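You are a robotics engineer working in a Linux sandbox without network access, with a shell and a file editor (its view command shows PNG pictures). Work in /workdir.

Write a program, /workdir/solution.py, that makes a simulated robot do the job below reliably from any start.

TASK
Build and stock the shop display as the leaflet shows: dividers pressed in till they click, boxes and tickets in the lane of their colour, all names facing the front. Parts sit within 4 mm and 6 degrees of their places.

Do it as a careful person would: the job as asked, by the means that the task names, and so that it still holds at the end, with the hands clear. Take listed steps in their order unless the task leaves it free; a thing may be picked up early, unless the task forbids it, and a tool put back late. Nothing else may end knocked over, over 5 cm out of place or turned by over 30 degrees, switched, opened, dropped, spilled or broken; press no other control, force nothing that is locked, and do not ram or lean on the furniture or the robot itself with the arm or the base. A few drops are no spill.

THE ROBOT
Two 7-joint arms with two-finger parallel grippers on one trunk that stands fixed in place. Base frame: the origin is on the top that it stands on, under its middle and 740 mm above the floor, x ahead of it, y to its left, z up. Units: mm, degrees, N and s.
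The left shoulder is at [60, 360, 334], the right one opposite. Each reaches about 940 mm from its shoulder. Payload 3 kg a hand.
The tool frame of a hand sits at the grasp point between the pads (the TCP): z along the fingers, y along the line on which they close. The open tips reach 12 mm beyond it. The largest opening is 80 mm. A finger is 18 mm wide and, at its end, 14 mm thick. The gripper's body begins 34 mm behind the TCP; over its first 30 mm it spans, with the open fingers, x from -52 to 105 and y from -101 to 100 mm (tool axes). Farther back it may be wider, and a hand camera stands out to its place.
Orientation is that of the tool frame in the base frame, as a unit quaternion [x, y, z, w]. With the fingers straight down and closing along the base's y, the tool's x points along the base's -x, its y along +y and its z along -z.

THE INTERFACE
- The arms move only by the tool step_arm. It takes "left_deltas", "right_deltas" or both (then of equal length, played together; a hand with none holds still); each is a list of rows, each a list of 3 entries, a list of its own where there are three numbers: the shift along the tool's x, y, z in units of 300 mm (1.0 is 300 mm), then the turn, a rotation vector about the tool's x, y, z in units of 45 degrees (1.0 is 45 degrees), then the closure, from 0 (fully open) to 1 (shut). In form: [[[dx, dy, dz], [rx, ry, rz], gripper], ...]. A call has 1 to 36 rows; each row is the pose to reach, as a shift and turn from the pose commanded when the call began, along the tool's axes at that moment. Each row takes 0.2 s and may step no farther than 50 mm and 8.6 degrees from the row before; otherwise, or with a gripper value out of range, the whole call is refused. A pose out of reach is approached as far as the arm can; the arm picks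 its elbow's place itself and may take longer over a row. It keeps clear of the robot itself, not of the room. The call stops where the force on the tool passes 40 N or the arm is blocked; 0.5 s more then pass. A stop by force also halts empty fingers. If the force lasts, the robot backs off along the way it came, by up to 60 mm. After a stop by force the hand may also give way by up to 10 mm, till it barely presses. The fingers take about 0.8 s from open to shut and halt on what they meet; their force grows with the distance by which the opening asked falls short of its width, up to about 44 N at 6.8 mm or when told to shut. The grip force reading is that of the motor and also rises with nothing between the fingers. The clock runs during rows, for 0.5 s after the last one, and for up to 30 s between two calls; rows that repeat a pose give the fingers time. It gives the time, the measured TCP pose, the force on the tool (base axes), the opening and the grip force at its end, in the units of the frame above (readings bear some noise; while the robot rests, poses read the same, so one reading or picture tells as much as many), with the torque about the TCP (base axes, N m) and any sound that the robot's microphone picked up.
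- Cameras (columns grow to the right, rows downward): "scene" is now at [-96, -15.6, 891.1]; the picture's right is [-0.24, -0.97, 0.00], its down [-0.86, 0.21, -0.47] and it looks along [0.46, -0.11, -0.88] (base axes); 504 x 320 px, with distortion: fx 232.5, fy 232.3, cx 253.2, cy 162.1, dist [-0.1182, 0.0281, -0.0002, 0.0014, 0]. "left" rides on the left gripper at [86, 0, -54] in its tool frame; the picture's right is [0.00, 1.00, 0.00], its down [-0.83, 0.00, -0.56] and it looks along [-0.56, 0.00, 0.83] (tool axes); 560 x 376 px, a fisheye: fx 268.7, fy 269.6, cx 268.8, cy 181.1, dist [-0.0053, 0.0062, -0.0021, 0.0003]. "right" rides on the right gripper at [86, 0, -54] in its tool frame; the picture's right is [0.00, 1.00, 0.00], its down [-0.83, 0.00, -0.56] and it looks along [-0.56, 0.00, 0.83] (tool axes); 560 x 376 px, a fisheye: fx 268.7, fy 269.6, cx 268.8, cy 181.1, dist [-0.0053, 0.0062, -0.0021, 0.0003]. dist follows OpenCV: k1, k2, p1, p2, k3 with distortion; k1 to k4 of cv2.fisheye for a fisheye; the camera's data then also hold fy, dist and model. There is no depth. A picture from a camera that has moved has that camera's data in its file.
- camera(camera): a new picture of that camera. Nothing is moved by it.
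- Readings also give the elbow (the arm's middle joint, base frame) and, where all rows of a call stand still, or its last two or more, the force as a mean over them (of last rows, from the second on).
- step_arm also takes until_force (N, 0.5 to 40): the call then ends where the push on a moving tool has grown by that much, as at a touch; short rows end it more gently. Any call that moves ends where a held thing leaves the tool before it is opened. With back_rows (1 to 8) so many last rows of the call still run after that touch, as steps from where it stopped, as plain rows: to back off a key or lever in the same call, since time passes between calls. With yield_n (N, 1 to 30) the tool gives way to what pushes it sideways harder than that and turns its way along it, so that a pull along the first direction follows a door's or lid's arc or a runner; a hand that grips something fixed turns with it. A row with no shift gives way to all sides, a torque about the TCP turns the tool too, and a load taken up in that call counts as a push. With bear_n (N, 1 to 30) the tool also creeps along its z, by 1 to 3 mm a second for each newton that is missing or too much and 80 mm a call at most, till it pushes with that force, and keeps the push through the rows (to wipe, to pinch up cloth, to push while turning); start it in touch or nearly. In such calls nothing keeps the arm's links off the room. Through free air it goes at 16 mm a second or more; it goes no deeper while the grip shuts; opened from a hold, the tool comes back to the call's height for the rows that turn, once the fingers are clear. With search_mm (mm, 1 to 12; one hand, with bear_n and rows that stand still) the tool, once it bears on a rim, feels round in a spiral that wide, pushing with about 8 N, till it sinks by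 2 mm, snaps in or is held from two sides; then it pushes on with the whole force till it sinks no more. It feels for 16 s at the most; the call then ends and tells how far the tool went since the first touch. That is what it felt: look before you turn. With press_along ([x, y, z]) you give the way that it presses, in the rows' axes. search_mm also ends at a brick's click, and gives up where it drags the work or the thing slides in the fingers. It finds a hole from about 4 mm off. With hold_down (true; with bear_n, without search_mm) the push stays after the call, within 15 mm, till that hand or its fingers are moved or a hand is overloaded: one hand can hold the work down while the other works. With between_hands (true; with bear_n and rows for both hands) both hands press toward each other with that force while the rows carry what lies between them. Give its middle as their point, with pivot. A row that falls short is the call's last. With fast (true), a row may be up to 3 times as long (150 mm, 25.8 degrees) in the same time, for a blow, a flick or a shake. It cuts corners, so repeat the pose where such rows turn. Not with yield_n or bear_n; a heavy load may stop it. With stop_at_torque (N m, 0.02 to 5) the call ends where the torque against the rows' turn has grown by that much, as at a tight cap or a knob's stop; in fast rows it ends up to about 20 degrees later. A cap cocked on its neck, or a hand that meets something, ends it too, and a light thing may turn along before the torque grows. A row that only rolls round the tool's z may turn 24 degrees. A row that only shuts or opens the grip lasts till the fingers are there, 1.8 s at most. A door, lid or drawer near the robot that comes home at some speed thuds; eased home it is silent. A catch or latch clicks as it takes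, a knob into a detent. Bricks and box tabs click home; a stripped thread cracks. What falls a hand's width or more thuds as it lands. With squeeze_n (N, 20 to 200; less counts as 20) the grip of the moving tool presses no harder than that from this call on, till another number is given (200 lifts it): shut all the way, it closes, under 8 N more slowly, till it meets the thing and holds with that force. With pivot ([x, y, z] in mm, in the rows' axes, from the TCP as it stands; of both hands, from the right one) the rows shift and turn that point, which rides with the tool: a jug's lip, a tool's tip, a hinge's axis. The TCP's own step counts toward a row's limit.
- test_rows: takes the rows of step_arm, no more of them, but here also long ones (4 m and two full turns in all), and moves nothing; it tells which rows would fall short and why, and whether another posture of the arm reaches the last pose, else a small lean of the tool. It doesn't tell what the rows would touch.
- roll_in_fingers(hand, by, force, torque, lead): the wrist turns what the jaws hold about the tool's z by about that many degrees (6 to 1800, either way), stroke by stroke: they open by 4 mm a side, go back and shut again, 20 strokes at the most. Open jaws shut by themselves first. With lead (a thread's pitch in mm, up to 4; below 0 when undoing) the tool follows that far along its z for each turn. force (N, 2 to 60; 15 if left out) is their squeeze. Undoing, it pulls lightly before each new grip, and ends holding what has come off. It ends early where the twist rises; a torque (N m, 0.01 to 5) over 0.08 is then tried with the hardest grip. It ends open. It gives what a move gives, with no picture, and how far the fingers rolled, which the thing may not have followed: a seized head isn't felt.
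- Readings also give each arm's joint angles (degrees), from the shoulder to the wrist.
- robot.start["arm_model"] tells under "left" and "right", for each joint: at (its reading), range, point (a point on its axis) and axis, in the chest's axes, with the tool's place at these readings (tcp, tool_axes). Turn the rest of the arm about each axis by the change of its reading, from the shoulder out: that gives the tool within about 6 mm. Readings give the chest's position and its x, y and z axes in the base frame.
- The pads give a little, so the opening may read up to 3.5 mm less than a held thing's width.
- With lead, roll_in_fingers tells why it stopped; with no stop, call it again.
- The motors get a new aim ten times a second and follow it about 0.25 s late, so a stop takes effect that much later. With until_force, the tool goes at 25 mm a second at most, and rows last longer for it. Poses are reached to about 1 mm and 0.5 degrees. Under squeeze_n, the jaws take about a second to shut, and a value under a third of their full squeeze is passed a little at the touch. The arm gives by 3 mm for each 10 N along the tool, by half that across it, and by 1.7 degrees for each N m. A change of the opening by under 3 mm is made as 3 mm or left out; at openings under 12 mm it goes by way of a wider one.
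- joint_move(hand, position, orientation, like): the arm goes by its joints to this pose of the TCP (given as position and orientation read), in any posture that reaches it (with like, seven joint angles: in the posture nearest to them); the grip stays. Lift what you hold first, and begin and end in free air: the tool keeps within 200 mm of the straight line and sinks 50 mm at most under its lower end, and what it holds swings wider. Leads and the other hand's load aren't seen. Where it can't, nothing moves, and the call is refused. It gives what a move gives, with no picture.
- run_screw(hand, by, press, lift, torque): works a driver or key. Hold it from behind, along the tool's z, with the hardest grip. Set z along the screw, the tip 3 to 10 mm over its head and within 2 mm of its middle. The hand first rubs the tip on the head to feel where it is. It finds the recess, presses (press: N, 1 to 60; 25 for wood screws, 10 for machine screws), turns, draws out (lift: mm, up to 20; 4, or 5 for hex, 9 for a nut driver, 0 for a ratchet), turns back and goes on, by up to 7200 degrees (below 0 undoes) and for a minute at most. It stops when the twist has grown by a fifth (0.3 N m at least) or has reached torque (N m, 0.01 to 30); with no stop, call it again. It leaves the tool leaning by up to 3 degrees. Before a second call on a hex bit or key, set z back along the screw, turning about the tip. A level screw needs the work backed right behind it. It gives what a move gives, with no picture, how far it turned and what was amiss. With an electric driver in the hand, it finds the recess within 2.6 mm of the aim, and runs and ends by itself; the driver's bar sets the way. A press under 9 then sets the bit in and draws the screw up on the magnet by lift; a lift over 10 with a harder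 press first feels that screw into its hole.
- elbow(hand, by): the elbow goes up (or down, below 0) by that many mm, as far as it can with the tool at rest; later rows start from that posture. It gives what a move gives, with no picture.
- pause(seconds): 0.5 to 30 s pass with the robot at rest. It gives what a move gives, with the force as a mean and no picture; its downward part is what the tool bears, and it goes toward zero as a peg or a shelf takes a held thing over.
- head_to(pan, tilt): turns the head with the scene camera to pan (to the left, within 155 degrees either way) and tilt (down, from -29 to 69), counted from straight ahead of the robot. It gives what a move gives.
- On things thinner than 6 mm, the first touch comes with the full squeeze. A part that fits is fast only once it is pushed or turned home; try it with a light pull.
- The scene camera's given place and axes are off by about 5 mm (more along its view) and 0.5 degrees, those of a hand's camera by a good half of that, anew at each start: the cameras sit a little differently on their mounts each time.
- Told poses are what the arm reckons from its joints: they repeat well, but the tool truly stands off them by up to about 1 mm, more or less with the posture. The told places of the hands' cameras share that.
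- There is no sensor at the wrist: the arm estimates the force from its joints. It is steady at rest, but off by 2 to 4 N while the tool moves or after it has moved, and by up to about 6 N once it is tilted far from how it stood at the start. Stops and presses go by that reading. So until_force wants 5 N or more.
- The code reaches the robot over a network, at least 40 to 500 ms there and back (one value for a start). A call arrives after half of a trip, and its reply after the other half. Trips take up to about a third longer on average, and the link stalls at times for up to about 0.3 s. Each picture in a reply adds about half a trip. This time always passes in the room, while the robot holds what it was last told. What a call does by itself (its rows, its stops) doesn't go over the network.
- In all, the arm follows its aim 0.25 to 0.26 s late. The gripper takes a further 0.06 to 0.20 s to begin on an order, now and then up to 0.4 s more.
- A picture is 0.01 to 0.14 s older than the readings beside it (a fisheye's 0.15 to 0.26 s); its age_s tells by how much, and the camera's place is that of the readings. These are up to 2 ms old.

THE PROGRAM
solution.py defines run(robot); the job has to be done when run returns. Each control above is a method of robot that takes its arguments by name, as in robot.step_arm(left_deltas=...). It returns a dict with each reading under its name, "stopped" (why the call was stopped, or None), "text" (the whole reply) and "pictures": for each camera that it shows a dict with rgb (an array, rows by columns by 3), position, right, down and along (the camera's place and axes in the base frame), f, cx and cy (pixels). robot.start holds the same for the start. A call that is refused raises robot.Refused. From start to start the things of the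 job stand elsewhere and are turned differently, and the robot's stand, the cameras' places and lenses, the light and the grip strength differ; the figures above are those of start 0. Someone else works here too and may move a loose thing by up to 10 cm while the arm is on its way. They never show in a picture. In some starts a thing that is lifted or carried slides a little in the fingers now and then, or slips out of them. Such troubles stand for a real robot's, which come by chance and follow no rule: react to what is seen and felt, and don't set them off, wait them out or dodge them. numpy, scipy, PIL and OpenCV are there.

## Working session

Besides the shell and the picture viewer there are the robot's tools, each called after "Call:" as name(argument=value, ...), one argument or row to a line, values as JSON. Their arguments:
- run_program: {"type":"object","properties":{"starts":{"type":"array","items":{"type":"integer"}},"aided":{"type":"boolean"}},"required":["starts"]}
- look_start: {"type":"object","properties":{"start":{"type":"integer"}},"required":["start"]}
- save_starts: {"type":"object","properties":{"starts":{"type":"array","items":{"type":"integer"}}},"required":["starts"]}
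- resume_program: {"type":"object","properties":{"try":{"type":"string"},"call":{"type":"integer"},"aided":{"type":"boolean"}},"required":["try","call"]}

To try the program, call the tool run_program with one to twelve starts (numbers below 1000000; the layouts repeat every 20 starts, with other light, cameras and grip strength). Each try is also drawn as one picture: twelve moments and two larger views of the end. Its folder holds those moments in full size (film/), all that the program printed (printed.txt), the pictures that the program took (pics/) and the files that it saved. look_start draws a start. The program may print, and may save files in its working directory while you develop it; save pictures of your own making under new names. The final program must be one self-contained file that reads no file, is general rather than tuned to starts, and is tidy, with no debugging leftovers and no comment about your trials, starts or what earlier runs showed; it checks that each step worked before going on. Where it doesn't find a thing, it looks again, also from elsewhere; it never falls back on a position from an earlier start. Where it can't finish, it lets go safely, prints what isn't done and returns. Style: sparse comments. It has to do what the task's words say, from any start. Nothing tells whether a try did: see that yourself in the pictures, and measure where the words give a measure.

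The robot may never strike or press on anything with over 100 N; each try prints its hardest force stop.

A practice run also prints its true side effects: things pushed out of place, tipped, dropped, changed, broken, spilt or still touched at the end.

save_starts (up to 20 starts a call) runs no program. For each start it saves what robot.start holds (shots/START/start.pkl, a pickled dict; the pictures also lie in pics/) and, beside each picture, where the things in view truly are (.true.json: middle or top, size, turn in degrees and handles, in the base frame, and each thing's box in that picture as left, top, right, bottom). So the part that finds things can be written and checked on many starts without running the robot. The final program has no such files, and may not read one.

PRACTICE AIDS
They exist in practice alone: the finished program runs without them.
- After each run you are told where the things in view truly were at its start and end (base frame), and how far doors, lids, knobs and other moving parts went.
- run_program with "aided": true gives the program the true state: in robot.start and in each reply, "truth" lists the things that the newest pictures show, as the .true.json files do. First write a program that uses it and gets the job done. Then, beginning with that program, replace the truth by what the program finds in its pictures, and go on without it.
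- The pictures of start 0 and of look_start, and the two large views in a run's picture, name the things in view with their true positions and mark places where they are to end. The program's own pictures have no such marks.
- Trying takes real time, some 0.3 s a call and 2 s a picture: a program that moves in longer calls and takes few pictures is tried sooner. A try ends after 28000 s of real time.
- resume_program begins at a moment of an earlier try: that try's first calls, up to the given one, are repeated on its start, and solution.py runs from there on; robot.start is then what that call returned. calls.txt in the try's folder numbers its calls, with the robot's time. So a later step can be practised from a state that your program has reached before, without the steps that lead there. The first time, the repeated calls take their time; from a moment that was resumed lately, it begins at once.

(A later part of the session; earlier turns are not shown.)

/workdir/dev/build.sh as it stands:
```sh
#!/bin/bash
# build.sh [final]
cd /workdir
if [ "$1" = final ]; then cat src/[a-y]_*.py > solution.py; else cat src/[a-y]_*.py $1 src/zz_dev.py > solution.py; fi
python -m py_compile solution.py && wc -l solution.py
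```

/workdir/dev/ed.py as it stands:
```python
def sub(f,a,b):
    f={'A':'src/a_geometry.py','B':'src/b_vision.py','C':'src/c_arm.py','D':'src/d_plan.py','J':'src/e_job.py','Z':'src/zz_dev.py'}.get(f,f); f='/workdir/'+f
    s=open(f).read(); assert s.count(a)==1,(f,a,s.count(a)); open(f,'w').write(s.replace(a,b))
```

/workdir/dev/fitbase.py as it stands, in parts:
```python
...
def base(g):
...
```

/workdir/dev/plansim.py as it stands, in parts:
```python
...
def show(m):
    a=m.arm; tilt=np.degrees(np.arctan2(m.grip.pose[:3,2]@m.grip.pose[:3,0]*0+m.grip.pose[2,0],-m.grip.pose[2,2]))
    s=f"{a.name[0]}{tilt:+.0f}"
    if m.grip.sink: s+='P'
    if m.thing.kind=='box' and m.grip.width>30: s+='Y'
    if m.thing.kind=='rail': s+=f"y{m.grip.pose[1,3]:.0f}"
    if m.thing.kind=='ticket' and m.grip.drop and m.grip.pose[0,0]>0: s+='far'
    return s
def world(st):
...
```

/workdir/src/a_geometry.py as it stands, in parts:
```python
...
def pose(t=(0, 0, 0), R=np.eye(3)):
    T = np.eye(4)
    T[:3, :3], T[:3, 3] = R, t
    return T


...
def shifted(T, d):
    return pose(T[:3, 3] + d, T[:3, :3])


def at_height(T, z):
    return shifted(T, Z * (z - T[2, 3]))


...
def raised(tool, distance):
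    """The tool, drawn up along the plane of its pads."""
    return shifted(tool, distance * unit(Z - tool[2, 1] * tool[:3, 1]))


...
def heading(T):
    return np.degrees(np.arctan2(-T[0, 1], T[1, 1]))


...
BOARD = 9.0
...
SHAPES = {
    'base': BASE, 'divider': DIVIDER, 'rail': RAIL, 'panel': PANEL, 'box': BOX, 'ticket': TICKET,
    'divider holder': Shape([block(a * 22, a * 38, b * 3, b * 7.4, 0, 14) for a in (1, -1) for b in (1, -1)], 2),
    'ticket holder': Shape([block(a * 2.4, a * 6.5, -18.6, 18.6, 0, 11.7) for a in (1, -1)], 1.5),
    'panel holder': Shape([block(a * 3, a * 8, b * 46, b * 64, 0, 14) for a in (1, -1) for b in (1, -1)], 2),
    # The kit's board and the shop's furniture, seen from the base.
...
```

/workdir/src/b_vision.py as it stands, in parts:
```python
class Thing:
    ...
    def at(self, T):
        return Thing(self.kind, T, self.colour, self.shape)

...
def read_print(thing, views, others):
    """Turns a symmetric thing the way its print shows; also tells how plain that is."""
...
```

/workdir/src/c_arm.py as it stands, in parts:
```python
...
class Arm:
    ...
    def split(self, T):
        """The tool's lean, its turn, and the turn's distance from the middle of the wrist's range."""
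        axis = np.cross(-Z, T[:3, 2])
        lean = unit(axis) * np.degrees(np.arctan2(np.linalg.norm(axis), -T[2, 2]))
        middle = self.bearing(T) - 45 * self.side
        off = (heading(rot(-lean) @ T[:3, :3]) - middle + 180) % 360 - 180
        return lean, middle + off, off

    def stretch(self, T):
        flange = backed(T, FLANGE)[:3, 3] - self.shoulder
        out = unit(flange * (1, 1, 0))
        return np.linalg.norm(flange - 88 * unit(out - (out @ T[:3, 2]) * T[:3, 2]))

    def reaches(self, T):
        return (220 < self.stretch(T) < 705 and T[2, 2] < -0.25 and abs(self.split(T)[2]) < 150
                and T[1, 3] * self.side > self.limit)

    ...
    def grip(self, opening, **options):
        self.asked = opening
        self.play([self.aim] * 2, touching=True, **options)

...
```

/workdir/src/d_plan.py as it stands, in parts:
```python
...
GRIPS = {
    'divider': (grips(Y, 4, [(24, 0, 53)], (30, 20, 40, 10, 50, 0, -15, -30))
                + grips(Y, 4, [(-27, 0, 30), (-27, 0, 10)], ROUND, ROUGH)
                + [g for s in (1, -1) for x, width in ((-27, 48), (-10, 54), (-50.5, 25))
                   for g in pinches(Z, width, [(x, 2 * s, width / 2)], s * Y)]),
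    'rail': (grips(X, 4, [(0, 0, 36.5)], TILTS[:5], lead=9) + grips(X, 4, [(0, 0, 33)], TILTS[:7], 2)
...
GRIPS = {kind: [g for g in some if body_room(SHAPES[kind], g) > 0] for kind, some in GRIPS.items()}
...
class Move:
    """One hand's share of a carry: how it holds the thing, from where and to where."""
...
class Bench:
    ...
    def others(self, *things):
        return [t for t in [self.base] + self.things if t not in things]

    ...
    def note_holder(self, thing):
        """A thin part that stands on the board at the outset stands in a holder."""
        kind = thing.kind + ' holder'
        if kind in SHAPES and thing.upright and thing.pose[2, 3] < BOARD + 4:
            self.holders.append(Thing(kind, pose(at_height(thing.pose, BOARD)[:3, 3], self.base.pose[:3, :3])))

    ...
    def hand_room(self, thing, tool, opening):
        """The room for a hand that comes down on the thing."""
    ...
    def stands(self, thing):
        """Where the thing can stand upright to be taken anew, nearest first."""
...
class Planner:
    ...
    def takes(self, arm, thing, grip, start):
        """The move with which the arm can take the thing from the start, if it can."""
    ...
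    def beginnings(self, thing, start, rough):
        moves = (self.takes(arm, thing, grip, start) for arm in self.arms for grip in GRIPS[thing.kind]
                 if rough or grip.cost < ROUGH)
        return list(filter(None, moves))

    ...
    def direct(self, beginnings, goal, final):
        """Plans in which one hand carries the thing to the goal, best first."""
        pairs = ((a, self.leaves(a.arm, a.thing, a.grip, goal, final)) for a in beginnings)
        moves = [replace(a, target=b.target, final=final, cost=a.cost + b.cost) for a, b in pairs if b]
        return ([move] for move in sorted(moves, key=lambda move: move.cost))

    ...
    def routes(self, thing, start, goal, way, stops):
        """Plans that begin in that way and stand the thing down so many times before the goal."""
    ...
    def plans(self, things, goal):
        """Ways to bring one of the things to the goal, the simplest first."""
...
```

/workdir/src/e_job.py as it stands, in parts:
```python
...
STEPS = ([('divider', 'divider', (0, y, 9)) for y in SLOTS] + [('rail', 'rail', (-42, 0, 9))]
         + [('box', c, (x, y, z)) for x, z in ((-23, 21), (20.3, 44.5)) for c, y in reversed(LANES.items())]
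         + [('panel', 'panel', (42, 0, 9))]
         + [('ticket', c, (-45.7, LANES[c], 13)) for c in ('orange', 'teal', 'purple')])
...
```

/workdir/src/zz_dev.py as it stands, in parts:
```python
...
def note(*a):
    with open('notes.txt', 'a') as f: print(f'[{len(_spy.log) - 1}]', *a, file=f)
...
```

```bash
cd /workdir; cat src/zz_dev.py dev/plansim.py dev/lib.py dev/resume.sh dev/ed.py dev/short.py; cat /tmp/p.py
```

```text
# ---- dev hook
import pickle as _pickle, traceback as _tb
np.set_printoptions(precision=2, suppress=True, linewidth=200, legacy='1.25')
_run = run
_spy = None
def note(*a):
    with open('notes.txt', 'a') as f: print(f'[{len(_spy.log) - 1}]', *a, file=f)
def truth(t):
    tr = [x for x in _spy.log[-1][2].get('truth', []) if x['name'].endswith(t.kind)]
    if not tr: return ''
    x = min(tr, key=lambda x: np.linalg.norm(t.middle - x['centre']))
    return f"<err {(t.middle - x['centre']).round(1)} yaw {(heading(t.pose) - x['yaw'] - 90 + 180) % 360 - 180:.0f} tilt {x['tilt']}>"
class _Spy:
    def __init__(s, r): s._r = r; s.start = r.start; s.Refused = r.Refused; s.log = [('start', {}, r.start)]
    def __getattr__(s, n):
        def f(**k):
            try: out = getattr(s._r, n)(**k)
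            except s.Refused as e:
                s.log.append((n, k, {'refused': str(e), 'pictures': {}})); note('REFUSED', n, str(e)[:200]); raise
            keep = {a: b for a, b in out.items() if a != 'pictures'}
            keep['pictures'] = {c: {a: (b if a != 'rgb' else cv2.imencode('.png', b)[1]) for a, b in p.items()} for c, p in out['pictures'].items()}
            s.log.append((n, k, keep))
            if out.get('stopped') and 'as much as was asked' not in out['stopped']: note('STOP', out['stopped'])
            if n == 'test_rows' and 'short' in out['text']: note('TEST', out['text'][:130])
            if 'right_elbow' in out:
                s.last = out
                if out['right_elbow'][1] < -450: note('WIDE', out['right_elbow'], out['right_joint angles'])
            return out
        return f
def run(robot):
    global _spy
    _spy = _Spy(robot)
    try: _run(_spy)
    except SystemExit: pass
    finally: _pickle.dump(_spy.log, open('log.pkl', 'wb'))
_snaps = []
_RESUME = None
_ARM = ('mount_error', 'wood', 'base', 'aim', 'asked')
def _dump(job):
    b = job.bench; f = lambda t: dict({k: v for k, v in vars(t).items() if k != 'shape'}, framed=t.shape is FRAMED_RAIL)
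    return _pickle.dumps(dict(base=f(b.base), things=[f(t) for t in b.things], holders=[f(t) for t in b.holders], fixed=[f(t) for t in b.fixed], furniture=[f(t) for t in b.furniture], bare=b.bare.astype(np.float16),
        arms=[{k: getattr(a, k) for k in _ARM} for a in job.arms], active=job.arms.index(job.active)))
def _restore(job, s):
    s = _pickle.loads(s); b = job.bench
    def g(d):
        t = Thing(d['kind'], d['pose'], d['colour'], FRAMED_RAIL if d.get('framed') else None); vars(t).update(d); return t
    b.base = g(s['base']); b.bare = s['bare'].astype(float)
    for k in ('things', 'holders'): setattr(b, k, [g(d) for d in s[k]])
    b.furniture = [Thing('furniture', b.base.pose), Thing('board', b.base.pose)]
    for a, d in zip(job.arms, s['arms']): d.pop('home', 0); vars(a).update(d)
    job.active = job.arms[s['active']]
_install, _ready = Job.install, Job.get_ready
def _inst(job, *step):
    k = [i for i, s in enumerate(STEPS) if s == step][0]
    if _RESUME and k < _RESUME[0]: return
    if _RESUME and k > _RESUME[2]: raise SystemExit
    _snaps.append((k, len(_spy.log) - 1 + (_RESUME[3] if _RESUME else 0), _dump(job))); _pickle.dump(_snaps, open('snaps.pkl', 'wb'))
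    note('STEP', k, step[:2])
    try: _install(job, *step)
    except Trouble as t: note('GAVE UP', k, t); print('GAVE UP', k, t)
def _rdy(job):
    if _RESUME: _restore(job, __import__('zlib').decompress(__import__('base64').b64decode(_RESUME[1])))
    else: _ready(job)
Job.install, Job.get_ready = _inst, _rdy
import sys,json; sys.path.insert(0,'/workdir/dev')
from lib import *
def show(m):
    a=m.arm; tilt=np.degrees(np.arctan2(m.grip.pose[:3,2]@m.grip.pose[:3,0]*0+m.grip.pose[2,0],-m.grip.pose[2,2]))
    s=f"{a.name[0]}{tilt:+.0f}"
    if m.grip.sink: s+='P'
    if m.thing.kind=='box' and m.grip.width>30: s+='Y'
    if m.thing.kind=='rail': s+=f"y{m.grip.pose[1,3]:.0f}"
    if m.thing.kind=='ticket' and m.grip.drop and m.grip.pose[0,0]>0: s+='far'
    return s
def world(st):
  tr={}
  for c in ('scene','left','right'):
    for t in json.load(open(f'/workdir/shots/{st}/pics/000_{c}.true.json'))['things']: tr[t['name'],tuple(t['centre'])]=t
  r={'truth':list(tr.values())}
  job=restore('019_start6',0); b=job.bench; B=true_base(r); d=B[:3,3]-b.base.pose[:3,3]
  for t in [b.base]+b.holders+b.furniture: t.pose=shifted(t.pose,d)
  pan=[t for t in b.things if t.kind=='panel'][0]; pan.pose=shifted(pan.pose,d)
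  b.things=[Thing(k,T,c) for k,c,S,T,t in truths(r) if k!='panel']+[pan]
  return job
if __name__=='__main__':
 for st in map(int,sys.argv[1:]):
  job=world(st); b=job.bench
  if len(b.things)<15: print('few',len(b.things))
  line=f'{st}:'; t0=time.time()
  for k,c,p in STEPS:
    goal=b.base.pose@pose(p); line+=' '+k[0]+':'
    for _ in range(5):
        th=sorted([t for t in b.things if (t.kind,t.colour)==(k,c) and not t.placed],key=lambda t:np.linalg.norm(t.middle-goal[:3,3]))
        pl=next(job.planner.plans(th,goal),None) if th else None
        if not pl:
            line+='NONE'
            if th: th[0].pose=goal; th[0].placed=True
            break
        m=pl[0]
        if m.thing.kind!=k: line+=f'slide{(m.target-m.start)[1,3]:+.0f}>'; m.thing.pose=m.target; continue
        line+='>'.join(map(show,pl))+(f'@{m.target[2,3]:.0f}' if m.handed else ''); m.thing.pose=goal; m.thing.placed=True; break
  print(line,round(time.time()-t0),flush=True)
import glob, pickle, sys, time
import numpy as np, cv2
for _f in sorted(glob.glob('/workdir/src/[a-y]_*.py')):
    exec(compile(open(_f).read(), _f, 'exec'), globals())
np.set_printoptions(precision=2, suppress=True, linewidth=160)
def loadlog(d):
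    L = pickle.load(open(d + '/log.pkl', 'rb'))
    for n, k, r in L[1:]:
        for p in r['pictures'].values(): p['rgb'] = cv2.imdecode(p['rgb'], 1)
    return L
class FakeRobot:
    Refused = RuntimeError
    def __init__(s, L): s.start = L[0][2]
def views_of(L, arms=None):
    arms = arms or {n: Arm(FakeRobot(L), n) for n in ('left', 'right')}
    out = {'left': [], 'right': [], 'scene': []}
    for i, (n, k, r) in enumerate(L[1:], 1):
        if 'left_position' in r:
            for a in arms.values(): a.read(r)
        if n == 'camera':
            c = k['camera']; v = View(r['pictures'][c], arms.get(c)); v.call = i; out[c].append(v)
    return arms, out
KIND = {'rail': 'rail', 'panel': 'panel', 'box': 'box', 'ticket': 'ticket', 'divider': 'divider'}
def truths(r):
    out = []
    for t in r['truth']:
        k = t['name'].split()[-1]
        if k not in KIND: continue
        S = dict(rail=RAIL, panel=PANEL, box=BOX, ticket=TICKET, divider=DIVIDER)[k]
        R = rot(Z * (t['yaw'] + 90))
        out.append((k, t['name'].split()[0] if k in ('box', 'ticket') else k, S, pose(np.array(t['centre']) - R @ S.middle, R), t))
    return out
def true_base(r):
    t = [t for t in r['truth'] if t['name'] == 'teal price ticket'][0]['centre']
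    return pose((t[0] + 100, t[1] - 260, 9.))
def save(name, ims, cols=1):
    h = max(i.shape[0] for i in ims); w = max(i.shape[1] for i in ims)
    W = np.zeros((h * ((len(ims) + cols - 1) // cols), w * cols, 3), np.uint8)
    for k, i in enumerate(ims):
        if i.ndim == 2: i = np.dstack([i] * 3)
        W[h * (k // cols):h * (k // cols) + i.shape[0], w * (k % cols):w * (k % cols) + i.shape[1]] = i
    cv2.imwrite(name, W[..., ::-1])
def overlay(v, items, sc=3, gamma=1., pad=15, crop=True):
    im = cv2.resize((255 * (v.rgb / 255.) ** gamma).astype(np.uint8), None, fx=sc, fy=sc, interpolation=cv2.INTER_CUBIC)
    Q = []
    for S, T in items:
        eye = carry(inv(T), v.camera()[:3, 3]); k = ~S.hides(eye, S.at)
        q = np.round((v.project(carry(T, S.at[k])) + .5) * sc - .5).astype(int)
        q = q[(q[:, 0] >= 0) & (q[:, 1] >= 0) & (q[:, 0] < im.shape[1]) & (q[:, 1] < im.shape[0])]
        im[q[:, 1], q[:, 0]] = (255, 255, 0); Q.append(q)
    Q = np.concatenate(Q)
    if crop and len(Q):
        lo = np.maximum(Q.min(0) - pad * sc, 0); hi = Q.max(0) + pad * sc; im = im[lo[1]:hi[1], lo[0]:hi[0]]
    return np.ascontiguousarray(im[::-1, ::-1] if v.arm else im)
SURVEYS = sorted(glob.glob('/workdir/runs/008_*') + glob.glob('/workdir/runs/009_*'))
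def note(*a): print(*a)
def truth(t): return ''
def restore(run, k):
    src = open('/workdir/src/zz_dev.py').read(); a = src.index('def _restore'); g = dict(globals(), _pickle=pickle)
    exec(src[a:src.index('_install, _ready')], g)
    L = [pickle.load(open(f'/workdir/runs/{run}/log.pkl', 'rb'))[0]]
    if 'arm_model' not in L[0][2]: L = [(0, 0, pickle.load(open('/workdir/shots/0/start.pkl', 'rb')))]
    job = Job(FakeRobot(L)); g['_restore'](job, [x for x in pickle.load(open(f'/workdir/runs/{run}/snaps.pkl', 'rb')) if x[0] == k][0][2])
    return job
from types import SimpleNamespace
def cases(who, runs=None):
    for f in sorted(glob.glob('/workdir/dev/data/*.pkl')):
        run = f.split('/')[-1][:-4]
        if runs and not any(r in run for r in runs): continue
        L = pickle.load(open(f'/workdir/runs/{run}/log.pkl', 'rb'))
        for c in pickle.load(open(f, 'rb')):
            if c['who'] != who: continue
            mk = lambda t: Thing(t[0], t[1], t[2], FRAMED_RAIL if t[3] else None)
            def view(call, st):
                p = dict(L[call][2]['pictures'][st['name']]); p['rgb'] = cv2.imdecode(p['rgb'], 1); return View(p, SimpleNamespace(**st))
            th = mk(c['thing']); tr = [x for x in L[c['views'][-1][0]][2].get('truth', []) if x['name'].endswith(th.kind)]
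            tr = min(tr, key=lambda x: np.linalg.norm(th.middle - x['centre'])) if tr else None
            yield SimpleNamespace(run=run, call=c['call'], thing=th, others=[mk(o) for o in c['others']], hold=c['hold'], truth=tr,
                                  get=lambda c=c, view=view: [view(*v) for v in c['views']])
#!/bin/bash
# resume.sh RUN STEP [LAST]
cd /workdir; dev/build.sh >/dev/null
python - "$@" <<'P'
import sys,pickle,zlib,base64
run,k=sys.argv[1],int(sys.argv[2]); last=int(sys.argv[3]) if len(sys.argv)>3 else 99
_,call,s=[x for x in pickle.load(open(f'runs/{run}/snaps.pkl','rb')) if x[0]==k][0]
open('solution.py','a').write(f'_RESUME = ({k}, {base64.b64encode(zlib.compress(s))!r}, {last}, {call})\n'); print('call',call)
P
def sub(f,a,b):
    f={'A':'src/a_geometry.py','B':'src/b_vision.py','C':'src/c_arm.py','D':'src/d_plan.py','J':'src/e_job.py','Z':'src/zz_dev.py'}.get(f,f); f='/workdir/'+f
    s=open(f).read(); assert s.count(a)==1,(f,a,s.count(a)); open(f,'w').write(s.replace(a,b))
import pickle,sys,re
for run in sys.argv[1:]:
    L=pickle.load(open(f'/workdir/runs/{run}/log.pkl','rb'))
    for line in open(f'/workdir/runs/{run}/notes.txt'):
        m=re.match(r'\[(\d+)\] TROUBLE the (\w+) arm fell short',line)
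        if m:
            i,s=int(m[1]),m[2]; n,k,r=L[i]
            print(run,i,len(k[s+'_deltas']),r[s+'_position'],r[s+'_joint angles'],[l[:230] for l in r['text'].split('\n') if 'short' in l or 'reach' in l][:2])
import sys; sys.path.insert(0,'/workdir/dev')
from plansim import *
rng=np.random.default_rng(int(sys.argv[1]))
for trial in range(int(sys.argv[2])):
    st=int(rng.choice([0,1,6,7,8,15,16,19])); job=world(st); b=job.bench; P=job.planner
    n=int(rng.choice([0,1,2,3,4,4,5,6,7,8,9,10,12,13,14]))
    for k,c,p in STEPS[:n]:
        g=b.base.pose@pose(p); t=min([t for t in b.things if (t.kind,t.colour)==(k,c) and not t.placed],key=lambda t:np.linalg.norm(t.middle-g[:3,3])); t.pose=g; t.placed=True
    k,c,p=STEPS[n]; goal=b.base.pose@pose(p); t=min([t for t in b.things if (t.kind,t.colour)==(k,c) and not t.placed],key=lambda t:np.linalg.norm(t.middle-goal[:3,3]))
    m=t.middle
    for _ in range(200):
        S={'box':[Y*90,-Y*90,X*90,-X*90,X*180],'ticket':[Y*90,-Y*90],'divider':[X*90,-X*90],'rail':[Y*90,Y*-109.3]}[k]; s=S[rng.integers(len(S))]
        R=rot(Z*rng.uniform(0,360))@rot(s); T=pose(np.r_[m[:2]+rng.normal(size=2)*45,0],R)@pose(-t.shape.middle)
        T=shifted(T,Z*(BOARD-t.at(T).heights[0]))
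        if b.room(t.shape,shifted(T,Z*2),[t])>2.5: break
    t.pose=T; t0=time.time(); pl=next(P.plans([t],goal),None)
    print(st,k,s,(t.middle-b.base.pose[:3,3]).round(),len(P.beginnings(t,t.pose,True)),'>'.join(show(m)+(f'@{m.target[2,3]:.0f}' if m.handed else '') for m in pl) if pl else 'NONE',round(time.time()-t0),flush=True)
```

```bash
cd /workdir; cat > /tmp/t1.py <<'E'
import sys; sys.path.insert(0,'/workdir/dev')
from plansim import *
job=world(1); b=job.bench; P=job.planner
for k,c,p in STEPS[:14]:
    g=b.base.pose@pose(p); t=min([t for t in b.things if (t.kind,t.colour)==(k,c) and not t.placed],key=lambda t:np.linalg.norm(t.middle-g[:3,3])); t.pose=g; t.placed=True
k,c,p=STEPS[14]; goal=b.base.pose@pose(p); t=[t for t in b.things if not t.placed][0]
print(t, t.middle)
for arm in job.arms:
  for g in GRIPS['ticket']:
    tool=t.pose@g.pose
    m=Move(arm,t,g,0,0)
    if abs(tool[2,1])<.75 and tool[2,2]<-.25: print(show(m), g.cost, round(arm.stretch(tool)), round(arm.split(tool)[2]), arm.reaches(tool), round(b.hand_room(t,tool,50),1), bool(P.takes(arm,t,g,t.pose)))
print([h.pose[:3,3] for h in b.holders])
E
python /tmp/t1.py
```

```text
purple ticket [203. 350.  28.]
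l+0 6.0 101 49 False -69.5 False
l+0 6.0 101 -131 False -18.0 False
l+15 6.3 131 48 False -54.8 False
l-15 6.3 131 -132 False -5.4 False
l-15 6.6 114 51 False -87.8 False
l+15 6.6 114 -129 False -64.8 False
l+30 6.9 183 47 False -33.8 False
l-30 6.9 183 -133 False 5.8 False
l-30 7.2 158 59 False -95.4 False
l+30 7.2 158 -121 False -95.4 False
l+45 7.5 242 47 True -8.0 False
l-45 7.5 242 -133 True -3.9 False
l-45 7.8 151 154 False -82.8 False
l+45 7.8 151 -26 False -82.8 False
l+60 8.1 300 47 True 6.3 True
l-60 8.1 300 -133 True -27.5 False
l-60 8.4 125 -150 False -80.7 False
l+60 8.4 125 30 False -80.7 False
l+52 8.7 269 47 True 5.2 True
l-52 8.7 269 -133 True -14.0 False
l-52 9.0 121 -161 False -102.7 False
l+52 9.0 121 19 False -102.7 False
l+68 8.6 346 47 True -15.8 False
l-68 8.6 346 -133 True -63.0 False
l-68 8.9 168 -145 False -66.5 False
l+68 8.9 168 35 False -66.5 False
l+45 9.8 254 47 True -3.1 False
l-45 9.8 254 -133 True -22.3 False
l-45 10.1 151 175 False -87.7 False
l+45 10.1 151 -5 False -87.7 False
l-14 0.4666666666666667 102 51 False -91.1 False
l+14far 2.466666666666667 102 -129 False -65.7 False
l-20 0.6666666666666666 118 54 False -96.2 False
l+20far 2.6666666666666665 118 -126 False -87.0 False
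l-30 1.0 151 62 False -88.0 False
l+30far 3.0 151 -118 False -88.0 False
r+0 6.0 642 -124 True -69.5 False
r+0 6.0 642 56 True -18.0 False
r+15 6.3 654 -120 True -54.8 False
r-15 6.3 654 60 True -5.4 False
r-15 6.6 635 -128 True -87.8 False
r+15 6.6 635 52 True -64.8 False
r+30 6.9 672 -116 True -33.8 False
r-30 6.9 672 64 True 5.8 True
r-30 7.2 633 -132 True -95.4 False
r+30 7.2 633 48 True -95.4 False
r+45 7.5 694 -113 True -8.0 False
r-45 7.5 694 67 True -3.9 False
r-45 7.8 639 -135 True -82.8 False
r+45 7.8 639 45 True -82.8 False
r+60 8.1 719 -111 False 6.3 False
r-60 8.1 719 69 False -27.5 False
r-60 8.4 650 -138 True -80.7 False
r+60 8.4 650 42 True -80.7 False
r+52 8.7 705 -112 False 5.2 False
r-52 8.7 705 68 False -14.0 False
r-52 9.0 643 -137 True -102.7 False
r+52 9.0 643 43 True -102.7 False
r+68 8.6 742 -109 False -15.8 False
r-68 8.6 742 71 False -63.0 False
r-68 8.9 667 -139 True -66.5 False
r+68 8.9 667 41 True -66.5 False
r+45 9.8 700 -112 True -3.1 False
r-45 9.8 700 68 True -22.3 False
r-45 10.1 644 -136 True -87.7 False
r+45 10.1 644 44 True -87.7 False
r-14 0.4666666666666667 633 -128 True -91.1 False
r+14far 2.466666666666667 633 52 True -65.7 False
r-20 0.6666666666666666 632 -130 True -96.2 False
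r+20far 2.6666666666666665 632 50 True -87.0 False
r-30 1.0 632 -132 True -88.0 False
r+30far 3.0 632 48 True -88.0 False
[array([201.81, 192.52,   9.39]), array([202.8 , 350.65,   9.39]), array([ 416.06, -261.19,    9.39]), array([ 232.67, -174.82,    9.39]), array([ 232.39, -343.5 ,    9.39]), array([ 232.45, -231.69,    9.39]), array([ 232.61, -287.22,    9.39])]
```

```bash
cd /workdir; cat >> /tmp/t1.py <<'E'
print('----')
h=[x for x in b.holders if x.kind=='ticket holder']
b.holders.append(h[0].at(shifted(h[0].pose,Y*78)))
beg=P.beginnings(t,t.pose,True)
for s in b.stands(t):
    print(s[:3,3], round(heading(s)), [show(m[0]) for m in P.direct(beg,s,False)], [show(m) for m in P.beginnings(t,s,True)], [show(m[0]) for m in P.routes(t,s,goal,P.direct,0)])
    for m in beg: print('   ',show(m), m.arm.reaches(s@m.grip.pose), m.arm.reaches(raised(s@m.grip.pose,36)), round(b.hand_room(t,s@m.grip.pose,50),1))
t0=time.time(); pl=next(P.plans([t],goal),None); print(pl and [show(m) for m in pl], time.time()-t0)
E
python /tmp/t1.py | sed -n '/----/,$p'
```

```text
----
[202.8  350.65   9.39] 0 ['r-30', 'l+60', 'l+52'] ['l+60', 'l+52', 'r-30'] []
    l+60 True True 6.7
    l+52 True True 5.1
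    r-30 True True 6.4
[202.8  350.65   9.39] 180 [] ['l+60', 'l+52', 'r-30', 'r-20', 'r-30'] ['r-30', 'r-20']
    l+60 False False -80.9
    l+52 False False -103.2
    r-30 True True -95.6
[201.81 270.52   9.39] 0 ['r-30', 'l+60', 'l+52'] ['l+45', 'l+60', 'l+52', 'r-15', 'r-30', 'r+45', 'r+60', 'r+52'] []
    l+60 True True 6.8
    l+52 True True 6.4
    r-30 True True 6.4
[201.81 270.52   9.39] 180 [] ['l+45', 'l+60', 'l+52', 'r-15', 'r-30', 'r+45', 'r+60', 'r+52', 'r-14', 'r-20', 'r-30'] ['r-14', 'r-20', 'r-30']
    l+60 False False -63.5
    l+52 False False -63.5
    r-30 True True -63.2
[201.81 192.52   9.39] 0 [] ['r+0', 'r+0', 'r+15', 'r-15', 'r-15', 'r+15', 'r-14', 'r+14far'] ['r-14']
    l+60 True True -4.8
    l+52 True True -0.6
    r-30 True True 1.5
[201.81 192.52   9.39] 180 [] ['r+0', 'r+0', 'r+15', 'r-15', 'r-15', 'r+15', 'r-14', 'r+14far', 'r-20', 'r+20far'] ['r-14', 'r-20', 'r+20far']
    l+60 False False -27.4
    l+52 False False -24.6
    r-30 True True -10.9
['r-30', 'r-15', 'r-14'] 1.4916143417358398
```

```bash
cd /workdir; python - <<'E'
import sys; sys.path.insert(0,'dev')
from ed import sub
sub('D','''        """A thin part that stands on the board at the outset stands in a holder."""
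        kind = thing.kind + ' holder'
        if kind in SHAPES and thing.upright and thing.pose[2, 3] < BOARD + 4:
            self.holders.append(Thing(kind, pose(at_height(thing.pose, BOARD)[:3, 3], self.base.pose[:3, :3])))
''','''        """A thin part that is found standing square on the board stands in a holder."""
        kind, base = thing.kind + ' holder', self.base.pose
        if (kind in SHAPES and thing.upright and thing.pose[2, 3] < BOARD + 4 and abs(thing.pose[:3, 0] @ base[:3, 1]) < 0.2
                and all(np.linalg.norm((h.pose - thing.pose)[:3, 3]) > 30 for h in self.holders)):
            self.holders.append(Thing(kind, pose(at_height(thing.pose, BOARD)[:3, 3], base[:3, :3])))
''')
sub('J','''                thing.plain = read_print(thing, views, bench.others(thing))
        note('stock\'''','''                thing.plain = read_print(thing, views, bench.others(thing))
            bench.note_holder(thing)
        note('stock\'''')
sub('J','''        self.bench.barred = []
        for thing in self.bench.things:
            self.bench.note_holder(thing)
''','''        self.bench.barred = []
''')
E
sed -i "s/  pan=\[t for t in b.things if t.kind=='panel'\]/  h=[x for x in b.holders if x.kind=='ticket holder'][0]; b.holders.append(h.at(shifted(h.pose,Y*78)))\n  pan=[t for t in b.things if t.kind=='panel']/" dev/plansim.py; python dev/plansim.py 1; dev/build.sh
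```

```text
1: d:r+20 d:r+30 d:r+30 d:r+30 r:slide+100>r-30y9>r+15y-9 b:l+15 b:r+0 b:l+0 b:l+0 b:l+0 b:r+0 p:r+0 t:r-14 t:r-15>r-14 t:r-30>r-15>r-14 29
1684 solution.py
```

Call:
run_program(
  starts=[40,47],
  aided=true,
)

```text
start 40: the program ran to its end; ended at 861 s after 526 calls; force stops 0; side effects: none; picture: runs/026_start40/film.png
truly, at the start (base frame, mm): front rail middle [374.0, -271.0, 26.0], turned 94.0 degrees; back panel middle [410.0, -310.0, 85.0], turned -90.0 degrees; teal floss box middle [288.0, 300.0, 45.0], turned -84.0 degrees; teal floss box middle [388.0, 130.0, 45.0], turned -100.0 degrees; teal price ticket middle [203.0, 220.0, 28.0], turned -90.0 degrees; orange plaster box middle [288.0, 215.0, 45.0], turned -20.0 degrees; orange plaster box middle [388.0, 300.0, 45.0], turned -90.0 degrees; orange price ticket middle [203.0, 140.0, 28.0], turned -90.0 degrees; purple cotton bud box middle [288.0, 130.0, 45.0], turned -98.0 degrees; purple cotton bud box middle [388.0, 215.0, 45.0], turned -76.0 degrees; purple price ticket middle [203.0, 300.0, 28.0], turned -90.0 degrees; lane divider middle [233.0, -225.0, 42.0], turned -90.0 degrees; lane divider middle [233.0, -281.0, 42.0], turned -90.0 degrees; lane divider middle [233.0, -337.0, 42.0], turned -90.0 degrees; lane divider middle [233.0, -393.0, 42.0], turned -90.0 degrees; display leaflet middle [564.0, 281.0, 133.0], turned -89.0 degrees
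truly, at the end (base frame, mm): front rail middle [258.0, -40.0, 35.0], turned -90.0 degrees; back panel middle [346.0, -40.0, 94.0], turned -90.0 degrees; teal floss box middle [324.0, 14.0, 90.0], turned -90.0 degrees; teal floss box middle [280.0, 14.0, 66.0], turned -90.0 degrees; teal price ticket middle [256.0, 14.0, 41.0], turned -90.0 degrees; orange plaster box middle [279.0, -41.0, 66.0], turned -90.0 degrees; orange plaster box middle [323.0, -40.0, 90.0], turned -90.0 degrees; orange price ticket middle [256.0, -40.0, 41.0], turned -90.0 degrees; purple cotton bud box middle [281.0, -94.0, 66.0], turned -90.0 degrees; purple cotton bud box middle [324.0, -95.0, 90.0], turned -90.0 degrees; purple price ticket middle [258.0, -94.0, 41.0], turned -90.0 degrees; lane divider middle [303.0, 41.0, 51.0], turned -90.0 degrees; lane divider middle [303.0, -13.0, 51.0], turned -90.0 degrees; lane divider middle [303.0, -67.0, 51.0], turned -90.0 degrees; lane divider middle [303.0, -121.0, 51.0], turned -90.0 degrees; folded yellow t-shirt middle [359.0, 827.0, 38.0], turned -89.0 degrees
The display is built and stocked.

start 47: the program ran to its end; ended at 1342 s after 802 calls; force stops 1, the hardest at 40 N; side effects: none; picture: runs/026_start47/film.png
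truly, at the start (base frame, mm): front rail middle [340.0, -410.0, 26.0], turned -90.0 degrees; back panel middle [410.0, -410.0, 85.0], turned -90.0 degrees; teal floss box middle [288.0, 200.0, 45.0], turned -84.0 degrees; teal floss box middle [388.0, 30.0, 45.0], turned -100.0 degrees; teal price ticket middle [203.0, 120.0, 28.0], turned -90.0 degrees; orange plaster box middle [288.0, 115.0, 45.0], turned -20.0 degrees; orange plaster box middle [394.0, 216.0, 45.0], turned -131.0 degrees; orange price ticket middle [203.0, 40.0, 28.0], turned -90.0 degrees; purple cotton bud box middle [288.0, 30.0, 45.0], turned -98.0 degrees; purple cotton bud box middle [388.0, 115.0, 45.0], turned -76.0 degrees; purple price ticket middle [203.0, 200.0, 28.0], turned -90.0 degrees; lane divider middle [233.0, -325.0, 42.0], turned -90.0 degrees; lane divider middle [233.0, -381.0, 42.0], turned -90.0 degrees; lane divider middle [233.0, -437.0, 42.0], turned -90.0 degrees; lane divider middle [233.0, -493.0, 42.0], turned -90.0 degrees; display leaflet middle [566.0, 143.0, 133.0], turned -88.0 degrees
truly, at the end (base frame, mm): front rail middle [257.0, -140.0, 35.0], turned -90.0 degrees; back panel middle [344.0, -140.0, 94.0], turned -90.0 degrees; teal floss box middle [322.0, -86.0, 90.0], turned -90.0 degrees; teal floss box middle [280.0, -85.0, 66.0], turned -90.0 degrees; teal price ticket middle [203.0, 122.0, 28.0], turned -90.0 degrees; orange plaster box middle [279.0, -139.0, 66.0], turned -90.0 degrees; orange plaster box middle [323.0, -141.0, 90.0], turned -90.0 degrees; orange price ticket middle [257.0, -140.0, 41.0], turned -90.0 degrees; purple cotton bud box middle [280.0, -194.0, 66.0], turned -91.0 degrees; purple cotton bud box middle [323.0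, -193.0, 90.0], turned -90.0 degrees; purple price ticket middle [256.0, -194.0, 41.0], turned -90.0 degrees; lane divider middle [302.0, -59.0, 51.0], turned -90.0 degrees; lane divider middle [302.0, -113.0, 51.0], turned -90.0 degrees; lane divider middle [302.0, -167.0, 51.0], turned -90.0 degrees; lane divider middle [302.0, -221.0, 51.0], turned -90.0 degrees; folded yellow t-shirt middle [359.0, 727.0, 38.0], turned -89.0 degrees
Trouble with the rail: stopped in row 3 (right hand): the force on the tool passed its limit at 40 N (the readings are from after the stop).
Trouble with the teal ticket: the right arm fell short.
Trouble with the teal ticket: the right arm fell short.
Trouble with the teal ticket: the right arm fell short.
Trouble with the teal ticket: the right arm fell short.
Trouble with the teal ticket: the right arm fell short.
Trouble with the teal ticket: the right arm fell short.
Trouble with the teal ticket: the right arm fell short.
Trouble with the teal ticket: the right arm fell short.
GAVE UP 13 too many attempts failed
The display is built and stocked.
```

```bash
cd /workdir; grep -v "^\S* \(base\|lower\|press\|held\|stock\|grasp\)" runs/026_start47/notes.txt | cut -c1-220 | head -120; python dev/short.py 026_start47
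```

```text
[15] calibrate left [ 303.96 -139.32    7.48] 0.8550129902375528 [-1.19 -0.36  5.71]
[41] calibrate right [ 303.15 -138.86    8.81] 0.7951858209487436 [-4.24  1.96  0.82]
[59] STEP 0 ('divider', 'divider')
[63] pick divider right [24.  0. 53.] [-1. 30.  0.] moved [-1.19 -0.04  0.09] [0.47 0.   0.2 ] 0.92 132 <err [0.5 0.5 0.3] yaw 1 tilt 0>
[75] confirm divider [-0.31 -0.25  0.04] [0.54 0.01 0.27] 0.84 131 <err [-1.   0.9 -0.2] yaw 1 tilt 0> <err [-0.7  1.2 -0.3] yaw 1 tilt 0>
[75] STEP 1 ('divider', 'divider')
[82] pick divider right [24.  0. 53.] [-0. 30.  0.] moved [-2.05  0.34 -0.01] [ 0.39 -0.01  0.17] 0.93 133 <err [0.2 0.4 1.3] yaw 1 tilt 0>
[95] confirm divider [-0.37 -0.04  0.06] [0.17 0.   0.61] 0.9 131 <err [-0.6  1.1 -0.2] yaw 0 tilt 0> <err [-0.2  1.2 -0.2] yaw -0 tilt 0>
[95] STEP 2 ('divider', 'divider')
[102] pick divider right [24.  0. 53.] [-0. 30.  0.] moved [-1.96  0.17  0.06] [ 0.42 -0.   -0.33] 0.79 132 <err [ 0.8  0.4 -0. ] yaw 0 tilt 0>
[114] confirm divider [ 0.18 -0.18  0.03] [ 0.41 -0.    0.45] 0.88 131 <err [ 0.5  1.  -0.1] yaw 0 tilt 0> <err [ 0.3  1.2 -0.2] yaw -0 tilt 0>
[114] STEP 3 ('divider', 'divider')
[121] pick divider right [24.  0. 53.] [-0. 20.  0.] moved [-1.09  0.65  0.04] [-0.06 -0.    0.12] 0.82 136 <err [ 1.7  0.4 -0.7] yaw 0 tilt 0>
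[134] confirm divider [-1.72 -0.8   0.03] [ 0.5  -0.    0.21] 0.72 132 <err [ 0.2  0.4 -0.1] yaw 1 tilt 0> <err [ 1.9  1.2 -0.1] yaw 1 tilt 0>
[134] STEP 4 ('rail', 'rail')
[141] pick panel right [  0. -10. 145.] [-3. -4. 90.] moved [-0.9  -0.95 -0.12] [-0.02 -0.15  0.09] 0.94 164 <err [0.7 0.8 1.8] yaw 1 tilt 4>
[157] pick rail right [ 0.  0. 33.] [-24.  23.  88.] moved [-1.51 -1.33  0.13] [-0.01 -0.24  0.37] 0.76 401 <err [-0.   0.1  0.9] yaw 1 tilt 0>
[164] hold rail [-0.31  1.34 -0.21] [1.63 0.03 0.15] 0.74 135 <err [0.1 1.6 0.7] yaw 1 tilt 0>
[166] STOP stopped in row 3 (right hand): the force on the tool passed its limit at 40 N (the readings are from after the stop); the commanded pose is now the measured one
[166] TROUBLE stopped in row 3 (right hand): the force on the tool passed its limit at 40 N (the readings are from after the stop)
[171] hold rail [-0.45  0.71 -0.28] [1.52 0.49 0.23] 0.83 133 <err [0.3 1.4 0.3] yaw 1 tilt 0>
[196] pick rail right [ 0. 54. 33.] [-24.  23.  88.] moved [ 0.92 -1.02  0.06] [-0.    0.43  0.03] 0.91 242 <err [0.9 0.  0.9] yaw 1 tilt 0>
[203] hold rail [ 0.14  2.1  -4.95] [ 4.39 -0.52  0.33] 0.75 167 <err [-0.1  0.4 -4.3] yaw -0 tilt 1>
[214] pick rail right [ 0.  -9.  36.5] [-12.  12.  90.] moved [-0.04 -1.03 -0.06] [-0.01 -0.13  0.62] 0.79 256 <err [-0.1  0.8  0.1] yaw 0 tilt 0>
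[221] hold rail [ 0.16 -0.21  0.58] [ 0.84 -0.44  0.26] 0.82 145 <err [-0.2  1.6  0.4] yaw -0 tilt 0>
[226] confirm rail [-1.2   0.51 -0.06] [-0.01  0.33 -0.34] 0.7 231 <err [-0.6  1.2 -0.3] yaw 0 tilt 0> <err [ 0.6  0.7 -0.3] yaw 1 tilt 0>
[226] STEP 5 ('box', 'purple')
[234] pick purple box left [ 0.  0. 63.] [  0.  -0. -97.] moved [0.22 0.15 0.11] [ 0.02 -0.04 -0.65] 0.92 127 <err [ 0.9  0.8 -0.6] yaw -0 tilt 0>
[246] confirm purple box [ 0.86  0.51 -0.02] [ 0.05  0.08 -1.17] 0.89 93 <err [ 0.4  1.5 -0.3] yaw 0 tilt 0> <err [-0.4  1.  -0.3] yaw 2 tilt 0>
[246] STEP 6 ('box', 'orange')
[254] pick orange box right [ 0.  0. 63.] [ -0.  -0. 160.] moved [-1.04  0.96  0.16] [0.08 0.06 1.07] 0.8 126 <err [-0.4  1.7 -0.5] yaw 1 tilt 0>
[266] confirm orange box [-1.37  0.52  0.12] [ 0.03 -0.04 -0.61] 0.62 74 <err [-0.3  0.5 -0.2] yaw -0 tilt 0> <err [ 1.  -0.  -0.3] yaw 1 tilt 0>
[266] STEP 7 ('box', 'teal')
[280] front teal box 0.0 0.5505063802883696 [0.26 0.07 0.49] <err [ 0.7  0.9 -1.5] yaw 0 tilt 0>
[288] pick teal box right [ 0.  0. 63.] [ 0. -0. 80.] moved [-0.97  0.77  0.35] [-0.01 -0.1   0.45] 0.88 125 <err [-0.3  1.7 -1.2] yaw 1 tilt 0>
[300] confirm teal box [0.31 0.41 0.25] [0.03 0.02 1.13] 0.9 73 <err [-0.2  0.4 -0.1] yaw 1 tilt 0> <err [-0.5 -0.  -0.4] yaw -0 tilt 0>
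[300] STEP 8 ('box', 'purple')
[304] pick purple box right [ 0.  0. 63.] [ -0.  -0. 104.] moved [-1.21  0.64  0.42] [ 0.06 -0.02  0.66] 0.89 126 <err [-0.7  1.2 -0.3] yaw 1 tilt 0>
[316] confirm purple box [-0.21  0.47  0.23] [ 0.03 -0.06  0.88] 0.74 99 <err [-0.4  0.9 -0.5] yaw 1 tilt 0> <err [-0.2  0.4 -0.7] yaw 1 tilt 0>
[316] STEP 9 ('box', 'orange')
[324] pick orange box left [ 0.  0. 63.] [   0.    0. -132.] moved [-0.45  0.42  0.06] [-0.05  0.02 -0.29] 0.92 127 <err [ 0.4  1.  -0.9] yaw -1 tilt 0>
[336] confirm orange box [ 1.68 -1.11  0.17] [ 0.02 -0.05 -1.31] 0.88 102 <err [ 1.   1.3 -0.6] yaw -1 tilt 0> <err [-0.7  2.4 -0.7] yaw 1 tilt 0>
[336] STEP 10 ('box', 'teal')
[344] pick teal box right [ 0.  0. 63.] [ 0. -0. 95.] moved [-1.27  1.03  0.66] [-0.22 -0.18  1.23] 0.96 125 <err [-0.8  1.9 -0.8] yaw 1 tilt 0>
[356] confirm teal box [-0.65 -0.19  0.16] [ 0.12  0.01 -0.06] 0.83 72 <err [ 0.1  1.2 -0.6] yaw 1 tilt 0> <err [ 0.8  1.4 -0.8] yaw 1 tilt 0>
[356] STEP 11 ('panel', 'panel')
[363] pick panel right [  0. -10. 145.] [-3. -4. 90.] moved [-1.85 -0.27 -0.22] [-0.02 -1.14  0.25] 0.93 166 <err [ 1.3 -0.1  1.6] yaw 1 tilt 5>
[370] hold panel [ 0.33 -1.23 -0.41] [-0.29 -0.23  0.15] 0.88 116 <err [0.5 1.3 1.7] yaw 1 tilt 0>
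[375] hold panel [ 0.57  0.6  -0.77] [ 0.13 -0.19  0.18] 0.9 116 <err [0.5 1.  0.7] yaw 0 tilt 0>
[380] confirm panel [-0.53 -0.17  0.  ] [ 0.03 -0.19 -0.18] 0.91 155 <err [ 0.5  1.5 -0.1] yaw 0 tilt 0> <err [ 1.   1.6 -0.1] yaw 1 tilt 0>
[380] STEP 12 ('ticket', 'orange')
[388] pick orange ticket left [-4.4   0.   43.64] [  0. -13.   0.] moved [ 0.63  0.08 -0.33] [ 0.01 -0.34 -0.21] 0.93 62 <err [ 0.9  1.  -0.9] yaw -0 tilt 0>
[402] confirm orange ticket [ 0.28 -0.3   0.15] [ 0.01  1.14 -0.43] 0.93 68 <err [ 0.7  0.4 -0.1] yaw 0 tilt 0> <err [ 0.4  0.7 -0.3] yaw 1 tilt 0>
[402] STEP 13 ('ticket', 'teal')
[410] pick teal ticket right [-4.4   0.   43.64] [  0. -14.   0.] moved [-0.5   0.34 -0.07] [-0.   -0.54  0.38] 0.93 62 <err [-0.2  1.4 -0.8] yaw 1 tilt 0>
[419] TROUBLE the right arm fell short
[453] pick teal ticket right [-4.4   0.   43.64] [  0. -14.   1.] moved [0.29 0.42 0.17] [ 0.    0.06 -0.4 ] 0.93 62 <err [ 0.1  0.8 -0.7] yaw 0 tilt 0>
[462] TROUBLE the right arm fell short
[496] pick teal ticket right [-4.4   0.   43.64] [  0. -14.   0.] moved [-0.24 -0.05  0.06] [ 0.01 -0.04  0.68] 0.93 62 <err [-0.2  0.7 -0.6] yaw 1 tilt 0>
[505] TROUBLE the right arm fell short
[539] pick teal ticket right [-4.4   0.   43.64] [  0. -14.   1.] moved [-0.12 -0.09  0.05] [-0.01  0.24  0.16] 0.93 62 <err [-0.3  0.6 -0.6] yaw 1 tilt 0>
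[548] TROUBLE the right arm fell short
[582] pick teal ticket right [-4.4   0.   43.64] [  0. -14.   1.] moved [ 0.32 -0.01 -0.03] [-0.03  0.09  0.2 ] 0.93 62 <err [ 0.   0.6 -0.6] yaw 1 tilt 0>
[591] TROUBLE the right arm fell short
[625] pick teal ticket right [-4.4   0.   43.64] [  0. -14.   1.] moved [0.06 0.19 0.08] [-0.01 -0.11 -0.97] 0.93 62 <err [ 0.1  0.8 -0.5] yaw 0 tilt 0>
[634] TROUBLE the right arm fell short
[668] pick teal ticket right [-4.4   0.   43.64] [ -0. -14.   0.] moved [0.07 0.49 0.11] [-0.02 -0.35 -0.15] 0.93 62 <err [ 0.1  1.3 -0.4] yaw 0 tilt 0>
[677] TROUBLE the right arm fell short
[711] pick teal ticket right [-4.4   0.   43.64] [ -0. -14.   0.] moved [-0.32  0.31 -0.09] [-0.03 -0.29  0.61] 0.93 62 <err [-0.2  0.6 -0.5] yaw 1 tilt 0>
[720] TROUBLE the right arm fell short
[746] GAVE UP 13 too many attempts failed
[746] STEP 14 ('ticket', 'purple')
[747] TEST left hand would fall short: row 13, 14 (row 13: the arm would meet the other arm; short by 12.0 mm and 6.0 degrees; another postur
[748] TEST left hand would fall short: row 13, 14 (row 13: the arm would meet the other arm; short by 12.0 mm and 6.0 degrees; another postur
[749] TEST left hand would fall short: row 9, 10 (row 9: the arm would meet the other arm; short by 19.0 mm and 9.0 degrees; another posture 
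[750] TEST left hand would fall short: row 9, 10 (row 9: the arm would meet the other arm; short by 19.0 mm and 9.0 degrees; another posture 
[756] TEST right hand would fall short: row 3, 4, 5, 6, 7, 8 (row 3: the arm would meet the other arm; short by 67.0 mm and 0.0 degrees; anot
[765] pick purple ticket right [ 0.  0. 34.] [ -23.   -0. -178.] moved [-1.29  1.01  0.19] [ 0.06 -0.56  0.51] 0.93 62 <err [-1.   1.2 -0.7] yaw 1 tilt 0>
[785] pick purple ticket left [-4.4   0.   43.64] [ -0. -14.   0.] moved [ 1.97  0.63 -0.24] [-0.02  0.41 -0.36] 0.93 62 <err [ 1.   0.5 -0.2] yaw -0 tilt 3>
[799] confirm purple ticket [1.6  0.21 0.08] [ 0.06  1.61 -1.31] 0.61 70 <err [ 3.5  0.9 -0.2] yaw -1 tilt 0> <err [ 1.9  0.7 -0.2] yaw 1 tilt 0>
026_start47 419 2 [245.7, -84.4, 97.5] [33.9, -2.5, 17.1, 166.0, -70.0, 14.3, 118.6] ['right hand out of reach, approached as far as the arm can: row 1 (row 1: joint 7 at its end (1 is at the shoulder); short by 16.0 mm and 0.0 degrees)']
026_start47 462 2 [246.6, -84.8, 98.5] [34.2, -2.7, 16.5, 166.0, -70.4, 14.0, 118.6] ['right hand out of reach, approached as far as the arm can: row 1 (row 1: joint 7 at its end (1 is at the shoulder); short by 17.0 mm and 0.0 degrees)']
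026_start47 505 2 [247.1, -85.7, 98.5] [33.2, -2.7, 17.2, 166.1, -70.7, 13.8, 118.7] ['right hand out of reach, approached as far as the arm can: row 1 (row 1: joint 7 at its end (1 is at the shoulder); short by 16.0 mm and 0.0 degrees)']
026_start47 548 2 [247.1, -85.2, 98.4] [32.5, -2.6, 17.8, 166.1, -70.7, 13.5, 118.3] ['right hand out of reach, approached as far as the arm can: row 1 (row 1: joint 7 at its end (1 is at the shoulder); short by 17.0 mm and 0.0 degrees)']
026_start47 591 2 [246.9, -84.9, 98.6] [33.5, -2.6, 16.8, 166.0, -71.2, 13.6, 118.9] ['right hand out of reach, approached as far as the arm can: row 1 (row 1: joint 7 at its end (1 is at the shoulder); short by 17.0 mm and 0.0 degrees)']
026_start47 634 2 [246.8, -85.5, 97.4] [34.4, -2.4, 15.9, 166.0, -70.9, 13.8, 119.1] ['right hand out of reach, approached as far as the arm can: row 1 (row 1: joint 7 at its end (1 is at the shoulder); short by 16.0 mm and 0.0 degrees)']
026_start47 677 2 [247.1, -85.3, 98.8] [34.3, -2.7, 15.9, 166.1, -71.8, 13.5, 119.3] ['right hand out of reach, approached as far as the arm can: row 1 (row 1: joint 7 at its end (1 is at the shoulder); short by 17.0 mm and 0.0 degrees)']
026_start47 720 2 [247.5, -84.9, 98.8] [33.8, -2.6, 16.6, 165.9, -70.9, 13.9, 118.9] ['right hand out of reach, approached as far as the arm can: row 1 (row 1: joint 7 at its end (1 is at the shoulder); short by 17.0 mm and 0.0 degrees)']
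```

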